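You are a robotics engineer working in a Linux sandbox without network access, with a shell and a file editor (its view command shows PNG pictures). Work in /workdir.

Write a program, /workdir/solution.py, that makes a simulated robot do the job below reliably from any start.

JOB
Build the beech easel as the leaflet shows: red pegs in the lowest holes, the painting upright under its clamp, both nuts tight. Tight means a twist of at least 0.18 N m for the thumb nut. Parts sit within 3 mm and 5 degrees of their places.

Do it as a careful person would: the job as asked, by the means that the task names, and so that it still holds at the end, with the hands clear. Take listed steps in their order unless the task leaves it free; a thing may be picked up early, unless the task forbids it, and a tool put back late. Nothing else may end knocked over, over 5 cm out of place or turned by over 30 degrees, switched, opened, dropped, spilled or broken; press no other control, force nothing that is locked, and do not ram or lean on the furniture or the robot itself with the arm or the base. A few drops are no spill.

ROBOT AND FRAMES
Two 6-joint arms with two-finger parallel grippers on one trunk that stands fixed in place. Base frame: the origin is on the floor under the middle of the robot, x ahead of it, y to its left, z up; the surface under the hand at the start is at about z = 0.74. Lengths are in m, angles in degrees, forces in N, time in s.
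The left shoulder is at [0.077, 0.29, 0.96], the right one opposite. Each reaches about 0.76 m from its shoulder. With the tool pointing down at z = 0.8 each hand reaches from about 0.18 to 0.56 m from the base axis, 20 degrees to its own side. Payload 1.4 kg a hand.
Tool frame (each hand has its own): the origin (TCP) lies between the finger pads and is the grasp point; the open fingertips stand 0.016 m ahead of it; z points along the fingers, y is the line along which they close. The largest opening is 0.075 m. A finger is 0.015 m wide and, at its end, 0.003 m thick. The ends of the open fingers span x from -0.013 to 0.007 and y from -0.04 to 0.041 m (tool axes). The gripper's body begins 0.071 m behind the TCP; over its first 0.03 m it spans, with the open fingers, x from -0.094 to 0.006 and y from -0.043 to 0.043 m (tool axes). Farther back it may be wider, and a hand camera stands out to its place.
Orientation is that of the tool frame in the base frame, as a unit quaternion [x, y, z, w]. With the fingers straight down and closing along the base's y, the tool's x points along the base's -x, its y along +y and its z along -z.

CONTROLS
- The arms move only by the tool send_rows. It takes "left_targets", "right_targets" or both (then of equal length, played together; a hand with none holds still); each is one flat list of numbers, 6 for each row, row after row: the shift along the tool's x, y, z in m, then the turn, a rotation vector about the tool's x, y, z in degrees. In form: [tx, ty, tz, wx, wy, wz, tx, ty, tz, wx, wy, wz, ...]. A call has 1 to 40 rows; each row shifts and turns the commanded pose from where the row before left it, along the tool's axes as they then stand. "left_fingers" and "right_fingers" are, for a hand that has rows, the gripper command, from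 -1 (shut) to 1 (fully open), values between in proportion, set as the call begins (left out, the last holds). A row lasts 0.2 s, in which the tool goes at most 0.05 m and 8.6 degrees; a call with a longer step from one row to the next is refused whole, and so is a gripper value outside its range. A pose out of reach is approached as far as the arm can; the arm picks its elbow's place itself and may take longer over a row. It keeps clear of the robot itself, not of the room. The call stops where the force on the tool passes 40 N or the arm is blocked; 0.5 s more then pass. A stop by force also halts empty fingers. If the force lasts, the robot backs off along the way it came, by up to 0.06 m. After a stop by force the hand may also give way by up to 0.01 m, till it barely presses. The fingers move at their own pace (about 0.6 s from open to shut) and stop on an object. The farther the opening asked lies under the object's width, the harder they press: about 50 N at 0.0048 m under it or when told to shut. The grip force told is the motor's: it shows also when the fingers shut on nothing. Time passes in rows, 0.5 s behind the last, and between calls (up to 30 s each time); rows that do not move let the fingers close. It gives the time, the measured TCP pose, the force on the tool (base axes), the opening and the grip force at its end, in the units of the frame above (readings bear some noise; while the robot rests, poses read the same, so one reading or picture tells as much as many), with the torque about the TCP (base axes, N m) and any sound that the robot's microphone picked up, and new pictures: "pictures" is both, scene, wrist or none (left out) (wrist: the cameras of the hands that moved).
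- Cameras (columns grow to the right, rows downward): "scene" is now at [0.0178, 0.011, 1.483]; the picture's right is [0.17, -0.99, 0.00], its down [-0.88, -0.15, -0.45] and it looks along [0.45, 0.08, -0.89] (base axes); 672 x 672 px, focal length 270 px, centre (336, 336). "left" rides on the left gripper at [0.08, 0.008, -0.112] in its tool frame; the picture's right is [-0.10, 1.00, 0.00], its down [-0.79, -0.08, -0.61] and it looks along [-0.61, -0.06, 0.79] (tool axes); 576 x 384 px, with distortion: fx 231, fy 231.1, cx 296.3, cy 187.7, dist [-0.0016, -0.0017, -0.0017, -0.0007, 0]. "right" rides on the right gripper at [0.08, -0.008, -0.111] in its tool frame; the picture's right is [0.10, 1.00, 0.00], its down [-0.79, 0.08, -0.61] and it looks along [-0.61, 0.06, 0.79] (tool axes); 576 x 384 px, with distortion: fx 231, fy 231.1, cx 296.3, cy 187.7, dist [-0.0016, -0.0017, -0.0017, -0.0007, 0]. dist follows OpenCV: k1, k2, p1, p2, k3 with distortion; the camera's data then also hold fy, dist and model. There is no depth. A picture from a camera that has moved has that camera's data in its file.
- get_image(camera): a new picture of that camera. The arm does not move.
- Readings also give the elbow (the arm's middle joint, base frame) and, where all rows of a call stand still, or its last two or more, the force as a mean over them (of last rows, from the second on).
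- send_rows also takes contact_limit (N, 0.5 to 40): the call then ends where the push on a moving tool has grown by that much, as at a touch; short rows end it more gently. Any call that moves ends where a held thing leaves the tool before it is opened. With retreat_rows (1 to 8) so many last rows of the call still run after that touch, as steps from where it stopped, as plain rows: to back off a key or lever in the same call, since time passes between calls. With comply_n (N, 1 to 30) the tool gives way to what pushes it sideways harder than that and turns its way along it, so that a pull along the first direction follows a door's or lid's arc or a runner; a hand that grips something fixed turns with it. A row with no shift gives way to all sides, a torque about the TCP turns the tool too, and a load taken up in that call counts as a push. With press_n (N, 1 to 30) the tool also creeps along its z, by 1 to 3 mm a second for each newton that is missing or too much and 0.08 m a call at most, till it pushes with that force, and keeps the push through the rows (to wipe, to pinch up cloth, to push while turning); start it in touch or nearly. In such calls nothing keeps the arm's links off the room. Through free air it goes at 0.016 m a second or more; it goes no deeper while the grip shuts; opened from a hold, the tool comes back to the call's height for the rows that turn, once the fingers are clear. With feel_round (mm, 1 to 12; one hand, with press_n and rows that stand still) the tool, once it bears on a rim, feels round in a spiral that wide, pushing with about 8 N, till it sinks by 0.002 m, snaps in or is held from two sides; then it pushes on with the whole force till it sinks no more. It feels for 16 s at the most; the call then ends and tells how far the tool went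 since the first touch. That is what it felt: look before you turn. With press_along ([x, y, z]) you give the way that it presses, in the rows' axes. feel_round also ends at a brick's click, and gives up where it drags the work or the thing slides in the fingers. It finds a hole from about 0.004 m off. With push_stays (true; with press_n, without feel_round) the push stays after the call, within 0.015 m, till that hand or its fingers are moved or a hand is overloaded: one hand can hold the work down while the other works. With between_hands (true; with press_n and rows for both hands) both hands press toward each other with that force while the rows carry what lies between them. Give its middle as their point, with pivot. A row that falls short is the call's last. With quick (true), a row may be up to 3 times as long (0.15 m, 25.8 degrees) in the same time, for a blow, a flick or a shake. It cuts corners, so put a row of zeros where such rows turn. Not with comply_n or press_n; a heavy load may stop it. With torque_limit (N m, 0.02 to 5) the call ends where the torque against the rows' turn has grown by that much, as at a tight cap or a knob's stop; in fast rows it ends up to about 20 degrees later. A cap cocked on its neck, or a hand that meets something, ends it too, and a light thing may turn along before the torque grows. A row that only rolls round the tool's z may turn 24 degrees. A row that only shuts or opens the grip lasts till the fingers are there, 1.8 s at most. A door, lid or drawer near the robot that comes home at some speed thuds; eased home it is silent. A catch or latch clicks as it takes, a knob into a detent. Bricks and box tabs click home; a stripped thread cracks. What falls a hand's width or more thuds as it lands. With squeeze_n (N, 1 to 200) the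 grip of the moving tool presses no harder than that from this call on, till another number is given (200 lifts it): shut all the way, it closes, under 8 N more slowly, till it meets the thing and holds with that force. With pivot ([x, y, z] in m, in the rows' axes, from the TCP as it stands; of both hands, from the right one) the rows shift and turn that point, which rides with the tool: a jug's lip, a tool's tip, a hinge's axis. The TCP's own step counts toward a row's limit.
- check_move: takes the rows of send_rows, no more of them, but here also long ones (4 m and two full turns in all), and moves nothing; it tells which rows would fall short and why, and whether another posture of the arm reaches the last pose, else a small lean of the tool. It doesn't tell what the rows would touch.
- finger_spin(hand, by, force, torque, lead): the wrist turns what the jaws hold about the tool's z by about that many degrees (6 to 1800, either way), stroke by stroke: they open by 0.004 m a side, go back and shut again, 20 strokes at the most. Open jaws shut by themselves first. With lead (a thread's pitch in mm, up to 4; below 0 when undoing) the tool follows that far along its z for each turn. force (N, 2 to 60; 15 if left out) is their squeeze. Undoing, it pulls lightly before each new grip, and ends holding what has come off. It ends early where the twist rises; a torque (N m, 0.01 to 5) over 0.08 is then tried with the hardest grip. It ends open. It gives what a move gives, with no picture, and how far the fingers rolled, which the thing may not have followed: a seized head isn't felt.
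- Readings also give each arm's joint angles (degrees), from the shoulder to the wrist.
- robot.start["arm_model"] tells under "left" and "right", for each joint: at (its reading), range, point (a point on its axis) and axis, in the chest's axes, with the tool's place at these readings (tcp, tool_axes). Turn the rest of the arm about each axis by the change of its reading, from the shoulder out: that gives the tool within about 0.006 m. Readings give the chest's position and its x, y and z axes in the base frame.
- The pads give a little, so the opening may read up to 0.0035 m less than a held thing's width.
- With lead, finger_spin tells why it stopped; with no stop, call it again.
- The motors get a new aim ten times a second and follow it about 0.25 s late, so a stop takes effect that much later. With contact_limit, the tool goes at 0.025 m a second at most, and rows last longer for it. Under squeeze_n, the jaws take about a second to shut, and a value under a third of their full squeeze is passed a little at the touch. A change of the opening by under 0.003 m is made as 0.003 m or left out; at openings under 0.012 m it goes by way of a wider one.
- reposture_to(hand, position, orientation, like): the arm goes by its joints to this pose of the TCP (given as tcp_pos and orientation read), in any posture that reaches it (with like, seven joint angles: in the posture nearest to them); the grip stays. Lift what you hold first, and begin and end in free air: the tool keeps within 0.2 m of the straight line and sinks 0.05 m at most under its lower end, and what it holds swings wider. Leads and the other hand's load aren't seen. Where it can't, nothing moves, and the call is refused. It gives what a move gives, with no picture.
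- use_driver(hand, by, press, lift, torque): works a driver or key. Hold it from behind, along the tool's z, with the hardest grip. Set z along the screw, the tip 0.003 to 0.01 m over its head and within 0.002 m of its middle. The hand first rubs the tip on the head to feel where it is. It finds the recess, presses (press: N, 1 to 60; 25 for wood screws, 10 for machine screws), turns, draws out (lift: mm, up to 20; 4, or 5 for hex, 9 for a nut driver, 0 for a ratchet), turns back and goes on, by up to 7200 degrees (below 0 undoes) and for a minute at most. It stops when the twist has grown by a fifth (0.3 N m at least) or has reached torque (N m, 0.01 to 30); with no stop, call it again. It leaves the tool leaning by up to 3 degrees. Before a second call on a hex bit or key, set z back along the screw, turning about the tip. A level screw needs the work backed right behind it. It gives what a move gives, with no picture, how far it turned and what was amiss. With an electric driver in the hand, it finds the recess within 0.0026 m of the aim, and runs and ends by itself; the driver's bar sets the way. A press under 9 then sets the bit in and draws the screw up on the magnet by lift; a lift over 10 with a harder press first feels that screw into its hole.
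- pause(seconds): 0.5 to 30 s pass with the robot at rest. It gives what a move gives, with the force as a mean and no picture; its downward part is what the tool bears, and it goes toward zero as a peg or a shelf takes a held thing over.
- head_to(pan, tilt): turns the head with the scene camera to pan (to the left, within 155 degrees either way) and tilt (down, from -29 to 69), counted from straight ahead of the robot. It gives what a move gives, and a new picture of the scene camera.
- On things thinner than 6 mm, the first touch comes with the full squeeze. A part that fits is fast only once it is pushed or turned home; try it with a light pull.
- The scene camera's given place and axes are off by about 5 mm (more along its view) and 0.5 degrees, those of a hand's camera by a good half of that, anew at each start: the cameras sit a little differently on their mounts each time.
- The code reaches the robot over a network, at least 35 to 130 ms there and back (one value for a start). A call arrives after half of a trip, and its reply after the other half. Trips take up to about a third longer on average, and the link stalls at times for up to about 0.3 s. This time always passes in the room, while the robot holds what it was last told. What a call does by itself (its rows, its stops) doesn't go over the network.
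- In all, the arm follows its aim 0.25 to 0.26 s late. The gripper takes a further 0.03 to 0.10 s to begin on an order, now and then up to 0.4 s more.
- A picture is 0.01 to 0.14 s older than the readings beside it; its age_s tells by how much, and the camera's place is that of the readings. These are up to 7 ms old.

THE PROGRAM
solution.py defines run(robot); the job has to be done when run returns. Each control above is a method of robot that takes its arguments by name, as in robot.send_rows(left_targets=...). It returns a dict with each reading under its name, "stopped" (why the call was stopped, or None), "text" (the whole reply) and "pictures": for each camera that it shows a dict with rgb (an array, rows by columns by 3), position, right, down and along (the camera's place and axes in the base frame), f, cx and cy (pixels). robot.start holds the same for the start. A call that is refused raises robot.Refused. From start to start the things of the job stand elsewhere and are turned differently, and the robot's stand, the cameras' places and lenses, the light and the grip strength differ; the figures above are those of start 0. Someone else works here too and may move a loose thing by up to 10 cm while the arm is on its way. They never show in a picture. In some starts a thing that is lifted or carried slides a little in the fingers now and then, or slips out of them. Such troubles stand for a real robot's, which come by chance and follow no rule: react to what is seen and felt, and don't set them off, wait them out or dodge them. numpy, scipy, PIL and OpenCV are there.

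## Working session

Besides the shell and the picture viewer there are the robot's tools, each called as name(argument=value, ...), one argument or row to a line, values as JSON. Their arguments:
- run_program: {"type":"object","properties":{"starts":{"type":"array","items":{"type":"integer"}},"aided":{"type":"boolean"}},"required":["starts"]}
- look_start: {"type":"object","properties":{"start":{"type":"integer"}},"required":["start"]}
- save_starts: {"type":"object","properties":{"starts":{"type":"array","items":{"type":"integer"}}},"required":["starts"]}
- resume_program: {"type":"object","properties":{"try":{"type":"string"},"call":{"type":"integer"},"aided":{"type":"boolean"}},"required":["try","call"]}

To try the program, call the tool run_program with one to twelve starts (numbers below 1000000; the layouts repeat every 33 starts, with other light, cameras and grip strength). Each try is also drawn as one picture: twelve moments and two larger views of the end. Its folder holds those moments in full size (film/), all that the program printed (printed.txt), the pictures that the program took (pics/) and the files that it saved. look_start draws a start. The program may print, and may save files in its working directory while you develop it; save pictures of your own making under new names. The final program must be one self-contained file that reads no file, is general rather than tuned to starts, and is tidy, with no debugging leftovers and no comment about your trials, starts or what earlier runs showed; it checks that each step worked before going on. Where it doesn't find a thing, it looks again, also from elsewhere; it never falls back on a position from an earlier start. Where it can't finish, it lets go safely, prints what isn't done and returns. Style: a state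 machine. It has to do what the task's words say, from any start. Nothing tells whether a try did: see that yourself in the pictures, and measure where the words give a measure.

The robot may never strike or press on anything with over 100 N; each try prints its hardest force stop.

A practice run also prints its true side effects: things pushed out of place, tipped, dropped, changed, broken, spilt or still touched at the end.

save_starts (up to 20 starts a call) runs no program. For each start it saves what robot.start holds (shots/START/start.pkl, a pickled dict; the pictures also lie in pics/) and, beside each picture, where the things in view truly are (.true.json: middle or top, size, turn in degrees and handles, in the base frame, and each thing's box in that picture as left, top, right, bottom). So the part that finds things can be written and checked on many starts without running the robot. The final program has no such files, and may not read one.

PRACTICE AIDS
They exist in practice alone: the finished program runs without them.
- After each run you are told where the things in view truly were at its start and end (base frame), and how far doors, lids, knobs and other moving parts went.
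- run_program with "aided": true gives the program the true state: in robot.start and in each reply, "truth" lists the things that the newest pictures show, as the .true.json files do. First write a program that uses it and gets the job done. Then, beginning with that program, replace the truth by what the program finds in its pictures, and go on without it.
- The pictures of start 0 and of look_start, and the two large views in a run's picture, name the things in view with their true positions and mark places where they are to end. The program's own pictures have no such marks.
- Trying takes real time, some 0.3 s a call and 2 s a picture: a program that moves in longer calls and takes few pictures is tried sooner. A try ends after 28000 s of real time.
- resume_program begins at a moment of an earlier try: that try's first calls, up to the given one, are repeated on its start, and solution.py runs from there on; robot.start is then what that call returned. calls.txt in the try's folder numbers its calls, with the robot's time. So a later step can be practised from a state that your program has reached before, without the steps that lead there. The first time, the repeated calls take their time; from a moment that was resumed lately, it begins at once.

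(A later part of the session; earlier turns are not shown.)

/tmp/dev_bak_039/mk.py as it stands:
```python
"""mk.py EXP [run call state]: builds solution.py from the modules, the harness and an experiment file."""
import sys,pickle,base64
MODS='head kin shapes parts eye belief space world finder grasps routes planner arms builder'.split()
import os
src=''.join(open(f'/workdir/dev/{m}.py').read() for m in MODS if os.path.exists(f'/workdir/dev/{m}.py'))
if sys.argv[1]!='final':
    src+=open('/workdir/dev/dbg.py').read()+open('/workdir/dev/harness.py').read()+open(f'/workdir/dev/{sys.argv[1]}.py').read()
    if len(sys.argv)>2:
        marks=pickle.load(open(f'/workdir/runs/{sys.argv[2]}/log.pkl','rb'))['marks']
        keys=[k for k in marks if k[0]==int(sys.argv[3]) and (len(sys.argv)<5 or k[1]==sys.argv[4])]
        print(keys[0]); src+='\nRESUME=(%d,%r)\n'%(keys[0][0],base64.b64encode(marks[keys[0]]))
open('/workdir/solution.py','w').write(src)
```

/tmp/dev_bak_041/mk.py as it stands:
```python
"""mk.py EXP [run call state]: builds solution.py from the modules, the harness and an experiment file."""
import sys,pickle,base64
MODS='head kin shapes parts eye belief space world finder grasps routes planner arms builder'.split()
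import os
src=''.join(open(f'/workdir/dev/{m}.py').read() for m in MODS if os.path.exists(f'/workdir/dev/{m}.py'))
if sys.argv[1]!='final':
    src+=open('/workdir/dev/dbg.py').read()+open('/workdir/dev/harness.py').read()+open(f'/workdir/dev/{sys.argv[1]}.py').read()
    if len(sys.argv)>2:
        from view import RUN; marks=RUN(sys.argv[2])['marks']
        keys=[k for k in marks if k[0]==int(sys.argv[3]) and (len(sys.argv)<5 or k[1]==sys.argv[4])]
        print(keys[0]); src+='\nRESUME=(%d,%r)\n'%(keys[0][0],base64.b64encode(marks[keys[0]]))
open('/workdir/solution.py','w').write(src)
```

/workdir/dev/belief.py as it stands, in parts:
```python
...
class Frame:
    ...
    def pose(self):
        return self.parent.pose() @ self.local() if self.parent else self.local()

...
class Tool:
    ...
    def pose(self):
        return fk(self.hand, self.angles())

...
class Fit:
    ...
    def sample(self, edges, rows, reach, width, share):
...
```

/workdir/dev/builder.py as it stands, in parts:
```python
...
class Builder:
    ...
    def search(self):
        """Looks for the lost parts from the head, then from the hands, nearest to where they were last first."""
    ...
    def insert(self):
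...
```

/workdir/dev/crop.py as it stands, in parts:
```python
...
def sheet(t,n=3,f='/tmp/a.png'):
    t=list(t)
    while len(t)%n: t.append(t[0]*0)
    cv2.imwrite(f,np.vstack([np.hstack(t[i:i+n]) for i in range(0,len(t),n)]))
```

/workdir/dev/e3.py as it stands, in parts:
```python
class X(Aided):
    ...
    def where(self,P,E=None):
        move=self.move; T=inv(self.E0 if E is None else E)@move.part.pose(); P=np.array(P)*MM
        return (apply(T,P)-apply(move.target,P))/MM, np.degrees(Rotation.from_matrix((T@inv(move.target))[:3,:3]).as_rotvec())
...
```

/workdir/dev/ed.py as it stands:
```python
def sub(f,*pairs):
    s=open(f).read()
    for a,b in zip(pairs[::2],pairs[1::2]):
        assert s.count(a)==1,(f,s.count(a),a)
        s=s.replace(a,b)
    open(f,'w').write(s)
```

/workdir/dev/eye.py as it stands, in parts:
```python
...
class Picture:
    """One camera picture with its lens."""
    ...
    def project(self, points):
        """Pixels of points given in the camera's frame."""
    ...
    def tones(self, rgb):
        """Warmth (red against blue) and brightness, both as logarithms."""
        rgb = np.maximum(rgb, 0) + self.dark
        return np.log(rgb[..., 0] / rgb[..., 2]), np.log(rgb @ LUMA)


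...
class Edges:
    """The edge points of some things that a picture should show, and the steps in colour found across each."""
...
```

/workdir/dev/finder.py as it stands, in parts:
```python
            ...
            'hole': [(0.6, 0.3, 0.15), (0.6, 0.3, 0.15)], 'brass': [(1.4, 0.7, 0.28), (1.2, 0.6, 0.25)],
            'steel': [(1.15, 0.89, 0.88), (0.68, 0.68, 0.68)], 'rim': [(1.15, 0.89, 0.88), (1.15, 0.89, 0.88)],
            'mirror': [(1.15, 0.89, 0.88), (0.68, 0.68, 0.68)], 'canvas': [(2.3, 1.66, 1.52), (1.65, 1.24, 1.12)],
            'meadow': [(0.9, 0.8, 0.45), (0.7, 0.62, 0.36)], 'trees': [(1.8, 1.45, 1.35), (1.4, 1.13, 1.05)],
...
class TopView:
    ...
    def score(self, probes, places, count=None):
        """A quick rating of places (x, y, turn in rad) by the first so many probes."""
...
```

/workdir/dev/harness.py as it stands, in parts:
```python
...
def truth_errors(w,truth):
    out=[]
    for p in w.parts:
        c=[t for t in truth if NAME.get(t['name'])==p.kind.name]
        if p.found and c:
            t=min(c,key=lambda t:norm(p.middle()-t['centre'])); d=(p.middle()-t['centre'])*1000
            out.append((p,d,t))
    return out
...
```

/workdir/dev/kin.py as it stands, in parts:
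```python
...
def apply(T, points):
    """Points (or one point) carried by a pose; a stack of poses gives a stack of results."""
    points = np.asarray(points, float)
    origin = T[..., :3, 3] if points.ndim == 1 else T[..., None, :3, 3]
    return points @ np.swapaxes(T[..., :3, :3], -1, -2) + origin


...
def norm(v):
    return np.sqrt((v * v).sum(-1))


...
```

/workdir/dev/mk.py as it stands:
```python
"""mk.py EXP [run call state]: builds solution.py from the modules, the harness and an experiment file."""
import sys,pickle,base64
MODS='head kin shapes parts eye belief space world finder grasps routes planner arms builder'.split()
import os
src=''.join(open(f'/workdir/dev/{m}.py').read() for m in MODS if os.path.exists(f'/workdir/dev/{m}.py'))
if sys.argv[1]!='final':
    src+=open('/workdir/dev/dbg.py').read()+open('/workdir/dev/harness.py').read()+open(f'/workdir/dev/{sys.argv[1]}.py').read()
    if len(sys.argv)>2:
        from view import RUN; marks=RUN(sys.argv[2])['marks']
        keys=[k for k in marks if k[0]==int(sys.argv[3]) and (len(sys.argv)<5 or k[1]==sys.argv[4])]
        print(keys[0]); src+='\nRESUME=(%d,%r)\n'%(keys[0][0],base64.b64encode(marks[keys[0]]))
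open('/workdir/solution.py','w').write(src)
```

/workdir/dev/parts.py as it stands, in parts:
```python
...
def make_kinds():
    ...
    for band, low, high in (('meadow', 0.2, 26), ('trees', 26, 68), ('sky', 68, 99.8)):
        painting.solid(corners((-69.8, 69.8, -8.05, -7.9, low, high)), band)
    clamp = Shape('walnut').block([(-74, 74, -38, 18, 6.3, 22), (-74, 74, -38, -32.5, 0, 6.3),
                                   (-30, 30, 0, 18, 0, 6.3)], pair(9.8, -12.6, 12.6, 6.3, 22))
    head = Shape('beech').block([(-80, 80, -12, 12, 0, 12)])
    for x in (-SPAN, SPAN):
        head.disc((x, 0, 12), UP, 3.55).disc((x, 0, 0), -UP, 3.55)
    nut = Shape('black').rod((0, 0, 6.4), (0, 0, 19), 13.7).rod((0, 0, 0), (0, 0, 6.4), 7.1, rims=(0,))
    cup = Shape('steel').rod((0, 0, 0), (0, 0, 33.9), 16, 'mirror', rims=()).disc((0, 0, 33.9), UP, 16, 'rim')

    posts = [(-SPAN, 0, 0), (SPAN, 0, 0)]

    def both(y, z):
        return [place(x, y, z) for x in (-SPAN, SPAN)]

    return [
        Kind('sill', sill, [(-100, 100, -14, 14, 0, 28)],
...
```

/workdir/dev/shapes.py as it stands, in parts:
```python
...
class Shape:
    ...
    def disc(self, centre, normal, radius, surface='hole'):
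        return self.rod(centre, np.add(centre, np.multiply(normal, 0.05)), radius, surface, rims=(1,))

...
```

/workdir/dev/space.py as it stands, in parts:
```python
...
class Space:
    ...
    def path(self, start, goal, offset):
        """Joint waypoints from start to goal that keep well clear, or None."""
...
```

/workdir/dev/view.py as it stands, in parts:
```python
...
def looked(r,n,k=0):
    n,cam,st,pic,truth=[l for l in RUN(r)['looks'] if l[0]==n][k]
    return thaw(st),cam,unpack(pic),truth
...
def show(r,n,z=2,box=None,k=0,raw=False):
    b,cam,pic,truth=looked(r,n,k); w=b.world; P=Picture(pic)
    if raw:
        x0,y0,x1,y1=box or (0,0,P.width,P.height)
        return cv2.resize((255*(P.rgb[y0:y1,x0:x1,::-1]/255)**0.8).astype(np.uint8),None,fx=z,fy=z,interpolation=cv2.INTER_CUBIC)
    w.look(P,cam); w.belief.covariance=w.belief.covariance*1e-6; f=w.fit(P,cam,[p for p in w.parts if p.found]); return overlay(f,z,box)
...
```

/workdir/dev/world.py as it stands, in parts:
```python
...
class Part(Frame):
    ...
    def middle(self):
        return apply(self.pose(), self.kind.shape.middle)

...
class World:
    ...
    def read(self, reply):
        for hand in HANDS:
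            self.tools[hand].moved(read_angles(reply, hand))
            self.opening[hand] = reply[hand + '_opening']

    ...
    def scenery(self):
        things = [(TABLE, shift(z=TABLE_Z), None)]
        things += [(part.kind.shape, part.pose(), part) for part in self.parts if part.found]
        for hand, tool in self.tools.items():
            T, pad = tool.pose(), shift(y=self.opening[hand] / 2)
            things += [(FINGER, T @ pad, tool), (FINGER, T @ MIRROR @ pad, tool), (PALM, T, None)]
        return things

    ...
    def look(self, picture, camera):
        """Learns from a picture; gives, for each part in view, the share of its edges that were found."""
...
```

```bash
cd /workdir/dev; cat > t_cup.py <<'EOF'
from view import *
r=sys.argv[1]; T=[]
for n in map(int,sys.argv[2:]):
    b,cam,pic,truth=looked(r,n); w=b.world; cup=w.parts[-1]; P=Picture(pic)
    s=w.look(P,cam); c=P.project(apply(inv(w.cameras[cam].pose()),cup.middle())[None])[0].astype(int)
    print(n,cam,s.get(cup),[d.round(1) for p,d,t in truth_errors(w,truth) if p is cup],norm(w.cameras[cam].pose()[:3,3]-cup.middle()))
    x0,y0=np.clip(c[0]-45,0,P.width-90),np.clip(c[1]-45,0,P.height-90)
    box=(x0,y0,x0+90,y0+90)
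    T+= [show(r,n,3,box,raw=True),show(r,n,3,box)]
sheet(T,4)
EOF
python3 t_cup.py 041_start8 190 286 311 319 320 326; cat eye.py | sed -n 1,149p
```

```text
190 left 0.03112714712031946 [array([-0.5,  4.6,  0. ])] 0.16599339103235367
286 right 0.6070489554531192 [array([-2.1,  6.4, -0. ])] 0.23406652548077098
311 right 0.08873832214632892 [array([-1.4,  5.5, -0. ])] 0.29728693174714577
319 left 0.4603348438163481 [array([-1.9,  5.8, -0. ])] 0.15568632786156356
320 left 0.5821628761364628 [array([-1.9,  5.8, -0. ])] 0.15933320466173587
326 left 0.5715018336088724 [array([-1.9,  6.3, -0. ])] 0.16079171127560052

# ---------------------------------------------------------------- pictures

LUMA = np.float32([0.3, 0.55, 0.15])


class Picture:
    """One camera picture with its lens."""

    def __init__(self, data):
        self.rgb = np.ascontiguousarray(data['rgb'][:, :, :3]).astype(np.float32)
        self.height, self.width = self.rgb.shape[:2]
        self.f = np.array([data['f'], data.get('fy', data['f'])])
        self.centre = np.array([data['cx'], data['cy']]) - 0.5
        self.dist = np.array(data.get('dist', np.zeros(5)), float)
        axes = Rotation.from_matrix(np.c_[data['right'], data['down'], data['along']]).as_matrix()
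        self.read_pose = at(data['position'], axes)
        self.dark = 0.06 * float(self.rgb.mean()) + 2.0

    def project(self, points):
        """Pixels of points given in the camera's frame."""
        p = points[..., :2] / np.maximum(points[..., 2:], 1e-3)
        x, y = p[..., 0], p[..., 1]
        r2 = np.minimum(x * x + y * y, 4.0)
        k1, k2, p1, p2, k3 = self.dist
        radial = 1 + r2 * (k1 + r2 * (k2 + r2 * k3))
        return np.stack([x * radial + 2 * p1 * x * y + p2 * (r2 + 2 * x * x),
                         y * radial + 2 * p2 * x * y + p1 * (r2 + 2 * y * y)], -1) * self.f + self.centre

    def inside(self, pixels, border=3):
        return ((pixels >= border) & (pixels <= [self.width - 1 - border, self.height - 1 - border])).all(-1)

    def sample(self, pixels, image=None):
        if not pixels.size:
            return np.zeros(pixels.shape[:-1] + (3,), np.float32)
        pixels = pixels.astype(np.float32)
        return cv2.remap(self.rgb if image is None else image, pixels[..., 0], pixels[..., 1], cv2.INTER_LINEAR,
                         borderMode=cv2.BORDER_REPLICATE)

    def tones(self, rgb):
        """Warmth (red against blue) and brightness, both as logarithms."""
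        rgb = np.maximum(rgb, 0) + self.dark
        return np.log(rgb[..., 0] / rgb[..., 2]), np.log(rgb @ LUMA)


def cast(things, eye, rays):
    """First meeting of rays with things (shape, pose): distance, normal, surface and the thing's number."""
    n = len(rays)
    distance, normal = np.full(n, np.inf), np.tile(UP, (n, 1))
    surface, owner = np.zeros(n, int), np.full(n, -1)
    for k, (shape, T) in enumerate(things):
        origin, local = T[:3, :3].T @ (eye - T[:3, 3]), rays @ T[:3, :3]
        with np.errstate(divide='ignore', invalid='ignore'):
            a, b = (shape.lo - 1e-5 - origin) / local, (shape.hi + 1e-5 - origin) / local
        enter, leave = np.minimum(a, b).max(1), np.maximum(a, b).min(1)
        near = np.nonzero((enter <= leave) & (leave > 0) & (enter < distance))[0]
        if len(near):
            d, nrm, s = shape.cast(origin, local[near])
            first = d < distance[near]
            hit = near[first]
            distance[hit], normal[hit], surface[hit], owner[hit] = d[first], nrm[first] @ T[:3, :3].T, s[first], k
    return distance, normal, surface, owner


class Edges:
    """The edge points of some things that a picture should show, and the steps in colour found across each."""

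    def __init__(self, picture, camera, things, wanted, spacing=4.0):
        self.picture, self.camera = picture, camera
        eye, f = camera[:3, 3], picture.f[0]
        rows = [np.zeros((0, 11))]
        for k in wanted:
            shape, T = things[k]
            if not shape.lines and not shape.circles:
                continue
            local_eye = apply(inv(T), eye)
            away = max(np.linalg.norm(local_eye - np.clip(local_eye, shape.lo, shape.hi)), 0.06)
            p, t, e = shape.outline(local_eye, spacing * away / f)
            rows.append(np.c_[apply(T, p), t @ T[:3, :3].T, p, e + 1000 * k, np.full(len(p), k)])
        rows = np.vstack(rows)
        seen = apply(inv(camera), rows[:, :3])
        rows = rows[(seen[:, 2] > 0.02) & picture.inside(picture.project(seen), 4)]
        ray = rows[:, :3] - eye
        away = np.linalg.norm(ray, axis=1)
        across = np.cross(ray, rows[:, 3:6]) / away[:, None]
        broad = np.linalg.norm(across, axis=1)
        across = unit(across)
        depth = ray @ camera[:3, 2]
        aside = across * (1.5 * depth / f)[:, None]
        met = cast(things, eye, unit(np.vstack([ray, ray - aside, ray + aside])))
        distance, normal, surface, owner = [m.reshape(3, len(rows), *m.shape[1:]) for m in met]
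        front = (owner[1:] != rows[:, 10]) & (distance[1:] < away - 0.004)
        warmth, light = WARMTH[surface[1:]], BRIGHTNESS[surface[1:]] + 0.5 * (normal[1:, :, 2] - 1)
        alike = (surface[1] == surface[2]) & ((normal[1] * normal[2]).sum(1) > 0.93)
        keep = ((distance[0] > away - 0.0006) & (broad > 0.25) & ~front.any(0) & ~alike
                & (owner[1:] == rows[:, 10]).any(0))
        rows, self.warmth, self.light = rows[keep], warmth[:, keep], light[:, keep]
        self.point, self.local = rows[:, :3], rows[:, 6:9]
        with np.errstate(invalid='ignore'):
            bold = (np.abs(np.diff(self.warmth, axis=0)) > 0.7) | (np.abs(np.diff(self.light, axis=0)) > 0.7)
        self.plain = np.where(bold[0], 1.0, 0.35)
        self.edge, self.thing = rows[:, 9].astype(int), rows[:, 10].astype(int)
        self.pixel = self.pixels(self.point)
        along = unit(self.pixels(self.point + 1e-4 * rows[:, 3:6]) - self.pixel)
        self.normal = along[:, ::-1] * [1, -1]
        self.gain = np.stack([((self.pixels(self.point + 1e-5 * e) - self.pixel) * self.normal).sum(1) / 1e-5
                              for e in np.eye(3)], 1)
        side = np.sign((self.gain * across[keep]).sum(1))[:, None]
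        self.normal, self.gain = self.normal * side, self.gain * side

    def pixels(self, points):
        return self.picture.project(apply(inv(self.camera), points))

    def search(self, reach):
        """Scores the colour steps within reach pixels of each point against the step expected there."""
        t = np.arange(-2 * int(reach) - 6, 2 * int(reach) + 7) / 2.0
        line = self.pixel[:, None] + t[:, None] * self.normal[:, None]
        along = (self.normal[:, ::-1] * [1, -1])[:, None]
        rgb = sum(self.picture.sample(line + s * along) for s in (-1.2, 0.0, 1.2)) / 3
        slope = (rgb[:, 6:-4] - rgb[:, 4:-6]) + 0.7 * (rgb[:, 7:-3] - rgb[:, 3:-7])
        slope = np.linalg.norm(slope + 0.7 * slope.mean(-1, keepdims=True), axis=-1)
        a, b, c = slope[:, :-2], slope[:, 1:-1], slope[:, 2:]
        peak = (b > a) & (b >= c) & self.picture.inside(line[:, 6:-6], 2)
        place = t[6:-6] + 0.25 * (a - c) / np.minimum(a - 2 * b + c, -1e-6)
        before = self.picture.tones((rgb[:, 1:-11] + rgb[:, 2:-10] + rgb[:, 3:-9]) / 3)
        after = self.picture.tones((rgb[:, 9:-3] + rgb[:, 10:-2] + rgb[:, 11:-1]) / 3)
        warmer, brighter = after[0] - before[0], after[1] - before[1]
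        want_warmer, want_brighter = [(v[1] - v[0])[:, None] for v in (self.warmth, self.light)]
        with np.errstate(invalid='ignore', divide='ignore'):
            by_colour = np.clip(warmer / want_warmer * 2.2 - 0.2, 0, 1)
            by_light = np.where(np.abs(want_brighter) > 0.22, np.clip(brighter * np.sign(want_brighter) / 0.2 - 0.2, 0, 1),
                                0.6 * np.clip(np.hypot(brighter, 0.5 * warmer) / 0.2 - 0.3, 0, 1))
            score = np.where(np.abs(want_warmer) > 0.7, by_colour, by_light)
            for tone, want in zip((before[0], after[0]), self.warmth):
                score = score * np.nan_to_num(np.clip((0.95 - np.abs(tone - want[:, None])) / 0.35, 0, 1), nan=1.0)
        strongest = maximum_filter1d(b, 9, axis=1)
        score = np.where(peak, score * np.clip(2.5 * b / (strongest + 1e-6) - 1.25, 0, 1), 0.0)
        best = np.argsort(-score, axis=1)[:, :min(8, 2 + int(reach) // 3)]
        self.score, self.place = np.take_along_axis(score, best, 1), np.take_along_axis(place, best, 1)
        self.place = np.where(self.score > 0, self.place, 0.0)
        return self

    def match(self, moved, width):
        """For points moved by so many pixels: where their edges lie, and how sure that is (0 to 1)."""
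        like = self.score * np.exp(-0.5 * ((self.place - moved[:, None]) / width) ** 2)
        sharp = like ** 3
        sure = like.max(1)
        return (sharp * self.place).sum(1) / (sharp.sum(1) + 1e-30), sure
```

View /tmp/a.png

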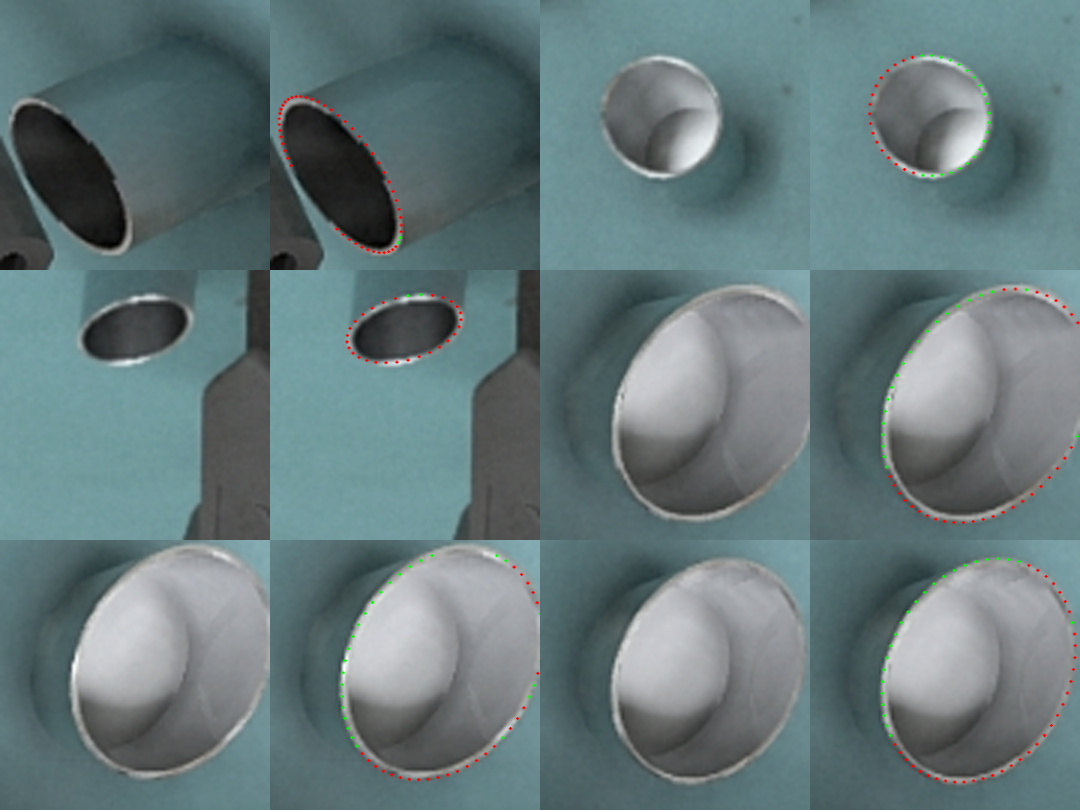

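```bash
cd /workdir/dev; sed -n 1,30p shapes.py; cat > /tmp/t.py <<'EOF'
import sys; sys.path.insert(0,'/workdir/dev')
from view import *
for n in (190,286,311,319,326):
    b,cam,pic,truth=looked('041_start8',n); w=b.world; cup=w.parts[-1]; P=Picture(pic); w.look(P,cam)
    th=w.scenery(); k=[i for i,t in enumerate(th) if t[2] is cup]
    E=Edges(P,w.cameras[cam].pose(),[t[:2] for t in th],k).search(3)
    t=np.arange(-5,5.1,1); line=E.pixel[:,None]+t[:,None]*E.normal[:,None]; wa,li=P.tones(P.sample(line))
    print(n)
    for i in range(0,len(E.pixel),len(E.pixel)//5): print('  ',E.warmth[:,i],E.light[:,i],E.score[i].round(1),'W',wa[i].round(1),'L',(li[i]-li[i].min()).round(1))
EOF
python3 /tmp/t.py
```

```text
# ---------------------------------------------------------------- shapes
# Surfaces: how red against blue they are (log ratio) and how bright (log), or None where that varies.

SURFACES = {'unknown': (None, None), 'table': (-0.45, -0.2), 'beech': (0.95, 0.1), 'walnut': (0.65, -0.5),
            'red': (1.3, -0.5), 'black': (0.0, -1.2), 'hole': (0.95, -1.1), 'brass': (1.1, None),
            'steel': (0.0, None), 'mirror': (None, -0.2), 'rim': (0.0, 0.3), 'canvas': (0.1, 0.45), 'meadow': (None, None), 'trees': (None, None),
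            'sky': (None, None)}
SURFACE_ID = {name: i for i, name in enumerate(SURFACES)}
WARMTH, BRIGHTNESS = np.array([[np.nan if v is None else v for v in s] for s in SURFACES.values()]).T


class Shape:
    """A rigid thing, given in mm: convex solids to cast rays at, and the edges that a picture shows."""

    def __init__(self, surface):
        self.surface = surface
        self.solids, self.lines, self.circles, self.rods, self.corners = [], [], [], [], []

    def solid(self, points, surface=None):
        points = np.array(points, float) * MM
        hull = ConvexHull(points)
        planes = np.array(list({tuple(np.round(e, 5) + 0.0): e for e in hull.equations}.values()))
        self.solids.append((planes, SURFACE_ID[surface or self.surface]))
        self.corners.append(points[hull.vertices])
        return points, hull

    def hull(self, points, surface=None):
        points, hull = self.solid(points, surface)
        pairs = {tuple(sorted(set(face) & set(hull.simplices[j])))
190
   [ 0.   -0.45] [ 0.3 -0.2] [0. 0. 0.] W [ 0.  -0.  -0.   0.  -0.  -0.1 -0.2 -0.3 -0.4 -0.4 -0.3] L [0.1 0.1 0.1 0.  0.4 1.2 1.4 1.3 1.3 1.4 1.4]
   [ 0.   -0.45] [ 0.3 -0.2] [0. 0. 0.] W [-0.1  0.   0.1  0.1  0.  -0.  -0.1 -0.3 -0.3 -0.4 -0.3] L [0.3 0.2 0.  1.1 2.1 2.3 2.1 1.9 1.9 1.9 1.9]
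   [ 0. nan] [ 0.3 -0.7] [0. 0. 0.] W [-0.   0.  -0.  -0.  -0.1 -0.1 -0.1 -0.2 -0.2 -0.2 -0.2] L [0.1 0.1 0.  0.6 1.3 1.5 1.4 1.4 1.4 1.4 1.4]
   [ 0. nan] [ 0.3 -0.7] [0. 0. 0.] W [-0.1 -0.  -0.  -0.1 -0.1 -0.2 -0.3 -0.3 -0.3 -0.3 -0.3] L [0.1 0.1 0.  0.9 1.4 1.3 1.2 1.2 1.2 1.2 1.2]
   [ 0.   -0.45] [ 0.3 -0.2] [0. 0. 0.] W [-0.   0.1  0.1 -0.  -0.1 -0.2 -0.3 -0.4 -0.4 -0.4 -0.4] L [0.1 0.  0.1 1.2 1.7 1.6 1.5 1.5 1.5 1.5 1.5]
286
   [ 0. nan] [ 0.3 -0.7] [1. 0. 0.] W [-0.  -0.  -0.  -0.  -0.  -0.1 -0.1 -0.3 -0.4 -0.4 -0.4] L [1.  1.1 1.1 1.1 1.1 0.7 0.3 0.  0.  0.  0. ]
   [ 0.   -0.45] [ 0.3 -0.2] [0.9 0.  0. ] W [-0.1 -0.1 -0.1 -0.1 -0.1 -0.1 -0.2 -0.3 -0.4 -0.4 -0.4] L [0.2 0.2 0.1 0.1 0.3 0.4 0.1 0.  0.  0.  0. ]
   [ 0.   -0.45] [ 0.3 -0.2] [0. 0. 0.] W [-0.1 -0.1 -0.1 -0.1 -0.1 -0.2 -0.3 -0.3 -0.3 -0.4 -0.4] L [0.  0.  0.  0.1 0.2 0.1 0.1 0.1 0.1 0.1 0.1]
   [ 0.   -0.45] [ 0.3 -0.2] [0. 0. 0.] W [-0.1 -0.1 -0.1 -0.1 -0.2 -0.2 -0.3 -0.3 -0.3 -0.3 -0.3] L [0.  0.  0.  0.  0.1 0.2 0.3 0.3 0.3 0.3 0.3]
   [ 0.   -0.45] [ 0.3 -0.2] [0.1 0.  0. ] W [-0.  -0.  -0.  -0.  -0.  -0.1 -0.2 -0.3 -0.3 -0.3 -0.3] L [0.  0.  0.  0.3 1.1 1.1 0.7 0.6 0.6 0.6 0.7]
   [ 0. nan] [ 0.3   -0.701] [1. 0. 0.] W [-0.1 -0.  -0.  -0.  -0.  -0.1 -0.2 -0.3 -0.4 -0.4 -0.4] L [1.  1.  1.  1.1 1.  0.5 0.1 0.  0.  0.  0. ]
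311
   [ 0.   -0.45] [ 0.3 -0.2] [0. 0. 0.] W [-0.1 -0.1 -0.1 -0.1 -0.1 -0.2 -0.2 -0.3 -0.4 -0.4 -0.4] L [0.  0.  0.  0.  0.5 1.  1.2 1.1 1.1 1.1 1.2]
   [ 0.   -0.45] [ 0.3 -0.2] [0. 0. 0.] W [-0.1 -0.1 -0.  -0.  -0.  -0.1 -0.2 -0.3 -0.4 -0.4 -0.4] L [0.1 0.1 0.1 0.  0.3 0.8 0.9 0.9 0.9 0.9 1. ]
   [ 0. nan] [ 0.3   -0.699] [0. 0. 0.] W [-0.  -0.  -0.  -0.  -0.  -0.1 -0.1 -0.2 -0.3 -0.3 -0.4] L [0.2 0.1 0.  0.5 1.2 1.4 1.2 1.2 1.3 1.4 1.4]
   [ 0. nan] [ 0.3 -0.7] [0.1 0.  0. ] W [-0.1 -0.1 -0.1 -0.1 -0.1 -0.2 -0.3 -0.4 -0.4 -0.4 -0.4] L [0.1 0.  0.  0.4 0.9 0.6 0.5 0.5 0.4 0.5 0.5]
   [ 0.   -0.45] [ 0.3 -0.2] [0. 0. 0.] W [-0.1 -0.1 -0.1 -0.1 -0.1 -0.2 -0.3 -0.4 -0.4 -0.4 -0.4] L [0.2 0.  0.2 1.1 1.7 1.7 1.7 1.7 1.7 1.7 1.7]
319
   [ 0.   -0.45] [ 0.3 -0.2] [0. 0. 0.] W [-0.1 -0.1 -0.1 -0.  -0.  -0.  -0.1 -0.2 -0.3 -0.4 -0.4] L [0.1 0.1 0.  0.1 0.5 0.5 0.3 0.2 0.2 0.2 0.2]
   [ 0. nan] [ 0.3 -0.7] [1. 0. 0.] W [-0.  -0.  -0.  -0.  -0.  -0.  -0.1 -0.2 -0.3 -0.3 -0.3] L [1.1 1.1 1.1 1.1 0.9 0.7 0.2 0.  0.  0.  0.1]
   [ 0. nan] [ 0.3 -0.7] [0. 0. 0.] W [ 0.   0.  -0.  -0.  -0.1 -0.2 -0.3 -0.3 -0.3 -0.3 -0.3] L [0.  0.  0.3 0.8 0.5 0.3 0.4 0.4 0.4 0.4 0.4]
   [ 0.   -0.45] [ 0.3 -0.2] [0. 0. 0.] W [-0.  -0.   0.   0.  -0.  -0.1 -0.2 -0.3 -0.3 -0.3 -0.3] L [0.1 0.1 0.  0.8 1.1 0.9 0.7 0.6 0.7 0.6 0.6]
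   [ 0.   -0.45] [ 0.3 -0.2] [0.3 0.  0. ] W [-0.1 -0.  -0.  -0.  -0.  -0.1 -0.2 -0.3 -0.3 -0.3 -0.3] L [0.1 0.1 0.1 0.1 0.1 0.1 0.  0.  0.  0.  0. ]
   [ 0.   -0.45] [ 0.3 -0.2] [0. 0. 0.] W [-0.1 -0.1 -0.1 -0.  -0.  -0.  -0.1 -0.2 -0.3 -0.3 -0.4] L [0.2 0.1 0.  0.1 0.6 0.5 0.4 0.3 0.3 0.3 0.3]
326
   [ 0.   -0.45] [ 0.3 -0.2] [0.4 0.  0. ] W [-0.1 -0.1 -0.  -0.  -0.  -0.1 -0.3 -0.3 -0.4 -0.4 -0.3] L [0.1 0.1 0.1 0.1 0.1 0.1 0.  0.  0.  0.  0.1]
   [ 0. nan] [ 0.3 -0.7] [1. 0. 0.] W [-0.  -0.  -0.  -0.  -0.  -0.1 -0.2 -0.3 -0.3 -0.3 -0.3] L [1.2 1.2 1.2 1.2 1.2 0.7 0.  0.  0.1 0.  0. ]
   [ 0. nan] [ 0.3 -0.7] [1. 0. 0.] W [ 0.  -0.   0.   0.  -0.  -0.1 -0.2 -0.3 -0.3 -0.3 -0.3] L [0.1 0.1 0.  0.5 0.8 0.6 0.3 0.2 0.2 0.2 0.2]
   [ 0.   -0.45] [ 0.3 -0.2] [0. 0. 0.] W [-0.  -0.  -0.  -0.   0.  -0.  -0.1 -0.3 -0.3 -0.3 -0.4] L [0.2 0.1 0.1 0.  0.8 0.8 0.5 0.4 0.4 0.4 0.4]
   [ 0.   -0.45] [ 0.3 -0.2] [0.1 0.  0. ] W [-0.  -0.  -0.  -0.  -0.  -0.1 -0.2 -0.3 -0.3 -0.3 -0.3] L [0.  0.  0.  0.  0.1 0.1 0.  0.  0.  0.  0. ]
   [ 0.   -0.45] [ 0.3 -0.2] [0.4 0.  0. ] W [-0.1 -0.1 -0.1 -0.1 -0.1 -0.1 -0.2 -0.3 -0.4 -0.4 -0.4] L [0.2 0.2 0.1 0.  0.  0.1 0.1 0.1 0.1 0.1 0. ]
```

```bash
cd /workdir/dev; cat > /tmp/e.py <<'EOF'
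import sys; sys.path.insert(0,'/workdir/dev')
from ed import sub
sub('shapes.py',"'mirror': (None, -0.2), 'rim': (0.0, 0.3), 'canvas': (0.1, 0.45), 'meadow': (None, None), 'trees': (None, None),\n            'sky': (None, None)}","'mirror': (None, None), 'canvas': (0.1, 0.45), 'meadow': (None, None),\n            'trees': (None, None), 'sky': (None, None)}")
sub('parts.py',".disc((0, 0, 33.9), UP, 16, 'rim')",".disc((0, 0, 33.9), UP, 15.6, 'steel')")
sub('finder.py',"'steel': [(1.15, 0.89, 0.88), (0.68, 0.68, 0.68)], 'rim': [(1.15, 0.89, 0.88), (1.15, 0.89, 0.88)],\n            'mirror': [(1.15, 0.89, 0.88), (0.68, 0.68, 0.68)], 'canvas'","'steel': [(1.15, 0.89, 0.88), (0.68, 0.68, 0.68)], 'mirror': [(1.15, 0.89, 0.88), (0.68, 0.68, 0.68)],\n            'canvas'")
sub('eye.py',"            score = np.where(np.abs(want_warmer) > 0.7, by_colour, by_light)\n","            by_either = np.fmax(by_light, by_colour * np.isnan(want_brighter) * (np.abs(want_warmer) > 0.4))\n            score = np.where(np.abs(want_warmer) > 0.7, by_colour, by_either)\n")
EOF
python3 /tmp/e.py; sed -n 30,139p shapes.py | grep -n "def disc" -A14;  python3 t_cup.py 041_start8 190 286 311 319 320 326 210 227 236 279; cat belief.py | sed -n 60,193p
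```

```text
44:    def disc(self, centre, normal, radius, surface='hole'):
45-        return self.rod(centre, np.add(centre, np.multiply(normal, 0.05)), radius, surface, rims=(1,))
46-
47-    def edge(self, points):
48-        self.lines += list(zip(np.array(points[:-1]) * MM, np.array(points[1:]) * MM))
49-        return self
50-
51-    def done(self):
52-        corners = np.vstack(self.corners)
53-        self.lo, self.hi = corners.min(0), corners.max(0)
54-        self.middle, self.radius = (self.lo + self.hi) / 2, np.linalg.norm(self.hi - self.lo) / 2
55-        self.planes = np.vstack([p for p, _ in self.solids])
56-        self.first_plane = np.cumsum([0] + [len(p) for p, _ in self.solids[:-1]])
57-        self.solid_surface = np.array([s for _, s in self.solids])
58-        return self
190 left 0.49312540462304616 [array([-0.5,  4.6,  0. ])] 0.1660215983453962
286 right 0.4308974029380418 [array([-1.3,  5.4, -0. ])] 0.23362402044799424
311 right 0.42449569886018224 [array([-1.4,  5.5, -0. ])] 0.29739752916543627
319 left 0.5744953791623282 [array([-0.9,  5.9, -0. ])] 0.1556331099207168
320 left 0.5468178726065241 [array([-1. ,  6.1, -0. ])] 0.15925326675049306
326 left 0.584424083651317 [array([-1.7,  6.2, -0. ])] 0.16075732765370854
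210 left 0.49542333601614585 [array([-0.5,  4.6,  0. ])] 0.16614372628811624
227 left 0.4771392334876784 [array([-0.5,  4.7,  0. ])] 0.1661204558273963
236 left 0.3967741417496932 [array([-0.6,  4.8, -0. ])] 0.22009327650546726
279 left 0.5184001774806716 [array([-1.2,  5.4, -0. ])] 0.26020269707813987
        axes, pivot = T[:3, :3], apply(T, self.pivot + self.belief.mean[self.slots[:3]])
        J[:, self.slots] = np.block([[axes, np.cross(pivot, axes.T).T], [np.zeros((3, 3)), axes]])
        return J


class Tool:
    """A hand's true frame: its joint readings are off by a steady part and by one that changes as it moves."""
    STEADY = np.radians([1.7, 1.8, 1.8, 1.8, 1.8, 1.8])
    CHANGING = np.radians([0.25, 0.25, 0.3, 0.35, 0.35, 0.4])

    def __init__(self, belief, hand, readings):
        self.belief, self.hand, self.readings = belief, hand, readings
        self.steady, self.changing = belief.grow(6), belief.grow(6)
        belief.fade(self.steady, 0, self.STEADY)
        belief.fade(self.changing, 0, self.CHANGING)

    def moved(self, readings):
        keep = math.exp(-max(norm(readings - self.readings) - 0.1, 0) / 25)
        self.belief.fade(self.changing, keep, self.CHANGING * math.sqrt(1 - keep * keep))
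        self.readings = readings

    def play(self):
        return 0.6 * self.STEADY

    def stir(self, doubt):
        self.belief.fade(self.steady, 1, doubt)

    def offset(self):
        return np.degrees(self.belief.mean[self.steady] + self.belief.mean[self.changing])

    def angles(self):
        return self.readings + self.offset()

    def pose(self):
        return fk(self.hand, self.angles())

    def jacobian(self):
        J = np.zeros((6, len(self.belief.mean)))
        J[:, self.steady] = J[:, self.changing] = joint_twists(self.hand, self.angles())
        return J


class Fit:
    """Moves the state so that the edges of some things fall on the edges in a picture.

    The scenery is a function that gives all things as (shape, pose, frame); the chosen frames are fitted.
    """

    def __init__(self, picture, camera, scenery, chosen):
        self.picture, self.camera, self.scenery, self.chosen = picture, camera, scenery, chosen
        self.belief = belief = camera.belief
        prior, root = belief.mean, belief.root()
        self.step, self.information, doubt = np.zeros(len(prior)), np.eye(len(prior)), None
        for _ in range(6):
            edges, rows = self.edges(7.0 if doubt is None or doubt > 3 else 4.0)
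            if len(rows) < 5:
                break
            rows = rows @ root
            now = float(np.percentile(norm(rows), 85))
            doubt = now if doubt is None else min(now, doubt)
            moved = self.improve(edges, rows, doubt, doubt / now)
            belief.mean = prior + root @ self.step
            if doubt < 1.0 and moved < 0.6:
                break
            doubt = max(doubt / 3, min(moved / 4, doubt * 0.9))
        self.mean, self.covariance = belief.mean, root @ np.linalg.solve(self.information, root.T)
        self.seen, self.support = self.judge()
        belief.mean = prior

    def edges(self, spacing):
        things = self.scenery()
        wanted = [k for k, thing in enumerate(things) if thing[2] in self.chosen]
        edges = Edges(self.picture, self.camera.pose(), [thing[:2] for thing in things], wanted, spacing)
        self.owners = [thing[2] for thing in things]
        rows, own = np.zeros((len(edges.point), len(self.belief.mean))), self.camera.jacobian()
        for k in np.unique(edges.thing):
            its = edges.thing == k
            gain = edges.gain[its]
            rows[its] = np.c_[gain, np.cross(edges.point[its], gain)] @ (things[k][2].jacobian() - own)
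        return edges, rows

    def improve(self, edges, rows, doubt, share):
        """One round: a sampled search where the doubt (pixels) is large, then weighted least squares."""
        reach, width = int(np.clip(3 * doubt + 3, 4, 48)), float(np.clip(doubt / 3, 0.9, 5.0))
        edges.search(reach)
        change = self.sample(edges, rows, reach, width, share) if doubt > 1.5 else np.zeros(len(self.step))
        _, edge, count = np.unique(edges.edge, return_inverse=True, return_counts=True)
        bias = 0.15 ** 2 + (0.12 * MM * norm(edges.gain)) ** 2
        for width in (width * 1.3, width, width, width):
            found, sure = edges.match(rows @ change, width)
            weight = sure / ((0.45 * width) ** 2 + count[edge] * (bias + (0.25 * (width - 0.9)) ** 2))
            self.information = np.eye(len(change)) + (rows.T * weight) @ rows
            change = np.linalg.solve(self.information, (rows.T * weight) @ found - self.step)
        self.step = self.step + change
        return float(np.percentile(np.abs(rows @ change), 90))

    def sample(self, edges, rows, reach, width, share):
        values, vectors = np.linalg.eigh(rows.T @ rows / len(rows))
        modes = vectors[:, -int(np.clip((np.sqrt(np.abs(values)) * share > 0.25 * width).sum(), 1, 6)):]
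        moves = (rows @ modes)[::len(rows) // 500 + 1].astype(np.float32)
        grid = np.arange(-2 * reach, 2 * reach + 1) / 2
        like = (edges.score[..., None] * np.exp(-0.5 * ((edges.place[..., None] - grid) / width) ** 2)).max(1)
        like = like[::len(rows) // 500 + 1]
        random = np.random.default_rng(0)
        mean, covariance = np.zeros(modes.shape[1]), np.eye(modes.shape[1]) * share ** 2 * 1.3
        for _ in range(4):
            tried = np.vstack([mean, random.multivariate_normal(mean, covariance, 700)]).astype(np.float32)
            index = np.clip(np.rint(2 * tried @ moves.T).astype(int) + 2 * reach, 0, 4 * reach)
            score = like[np.arange(len(like)), index].mean(1) - 0.004 * ((tried + self.step @ modes) ** 2).sum(1)
            best = tried[np.argsort(-score)[:20]]
            mean, covariance = best[0], np.atleast_2d(np.cov(best.T)) * 1.2 + 1e-9 * np.eye(len(mean))
        return modes @ mean

    def judge(self):
        """For each chosen frame: how many edge points should show, and what share of them does."""
        edges, _ = self.edges(4.0)
        sure = edges.search(3).match(np.zeros(len(edges.point)), 1.0)[1]
        seen, support = {}, {}
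        for frame in self.chosen:
            its = np.isin(edges.thing, [k for k, owner in enumerate(self.owners) if owner is frame])
            seen[frame] = float(edges.plain[its].sum())
            support[frame] = float(sure[its] @ edges.plain[its] / (seen[frame] + 1e-9))
        self.final = edges
        return seen, support

    def total(self):
        return sum(self.support[frame] * self.seen[frame] for frame in self.chosen)

    def surprise(self):
        return float(self.step @ self.step)

    def accept(self):
        self.belief.mean, self.belief.covariance = self.mean, self.covariance
```

View /tmp/a.png

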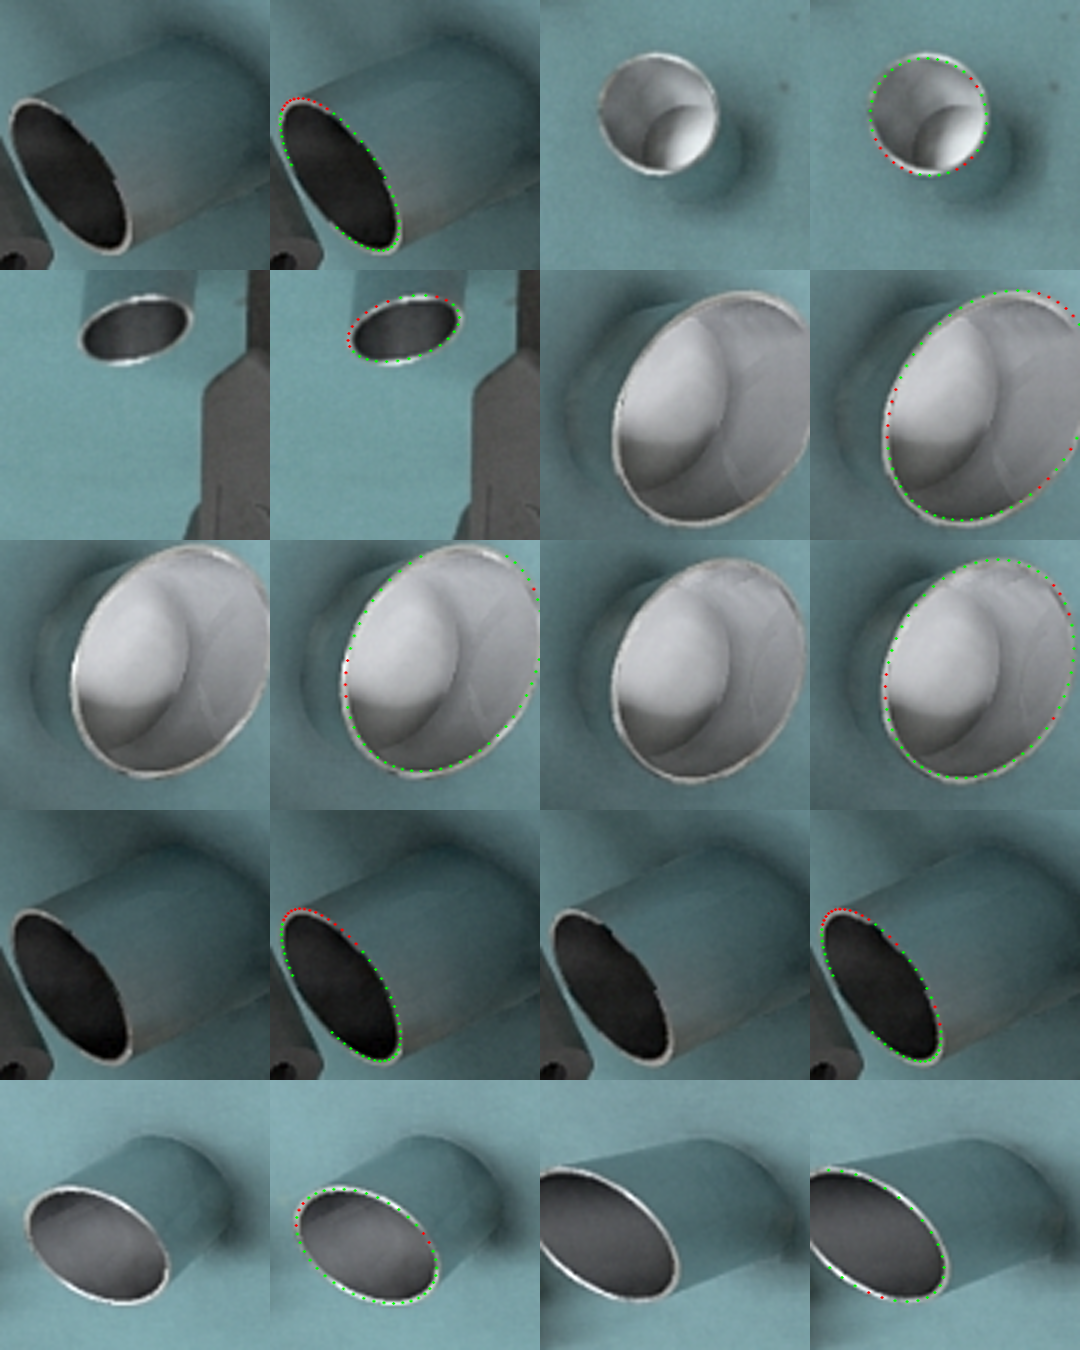

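```bash
cd /workdir; python3 dev/t_find.py 2>&1 | cut -c1-330 | head -8; ls runs | tail -13 | tr '\n' ' '; python3 dev/mk.py e1; python3 -c "import ast;ast.parse(open('solution.py').read())"
```

```text
1 5.9s sill 0.97 foot 0.96 foot 0.96 dipper rail LOST upri 0.94 upri 0.96 peg 0.96 peg 0.94 ledg 0.98 pain 0.90 clam 0.97 head 0.99 nut 0.97 nut 0.97 cup 0.58 | sup [0.42 0.55] 36
2 5.2s sill 0.96 foot 0.96 foot 0.95 dipp 0.96 upri 0.94 upri 0.92 peg 0.96 peg 0.95 ledg 0.98 pain 0.88 clam 0.97 head 0.98 nut 0.97 nut 0.98 cup 0.90 | sup [0.56 0.82] 49
6 5.2s sill 0.95 foot 0.97 foot 0.94 dipp 0.94 upri 0.96 upri 0.92 peg 0.97 peg 0.97 ledg 0.98 pain 0.92 clam 0.97 head 0.98 nut 0.98 nut 0.98 cup 0.81 | sup [0.46 0.73] 39
9 5.1s sill 0.98 foot 0.97 foot 0.97 dipp 0.95 upri 0.97 upri 0.96 peg 0.97 peg 0.98 ledg 0.96 pain 0.89 clam 0.97 head 0.99 nut 0.98 nut 0.98 cup 0.86 | sup [0.57 0.84] 39
11 4.6s sill 0.96 foot 0.96 foot 0.98 dipp 0.95 upri 0.95 upri 0.91 peg 0.97 peg 0.97 ledg 0.98 pain 0.93 clam 0.98 head 0.98 nut 0.98 nut 0.98 cup 0.93 | sup [0.58 0.85] 39
19 5.0s sill 0.94 foot 0.97 foot 0.98 dipp 0.96 upri 0.95 upri 0.95 peg 0.97 peg 0.95 ledg 0.99 pain 0.88 clam 0.97 head 0.99 nut 0.98 nut 0.98 cup 0.80 | sup [0.52 0.7 ] 39
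21 5.3s sill 0.98 foot 0.97 foot 0.97 dipp 0.95 upri 0.95 upri 0.94 peg 0.97 peg 0.97 ledg 0.98 pain 0.89 clam 0.97 head 0.98 nut 0.97 nut 0.98 cup 0.71 | sup [0.47 0.72] 39
32 5.2s sill 0.97 foot 0.97 foot 0.97 dipp 0.97 upri 0.97 upri 0.96 peg 0.97 peg 0.97 ledg 0.98 pain 0.88 clam 0.97 head 0.98 nut 0.97 nut 0.97 cup 0.89 | sup [0.46 0.74] 39
040_start9 041_start1 041_start10 041_start11 041_start12 041_start13 041_start14 041_start2 041_start3 041_start6 041_start7 041_start8 041_start9 
```

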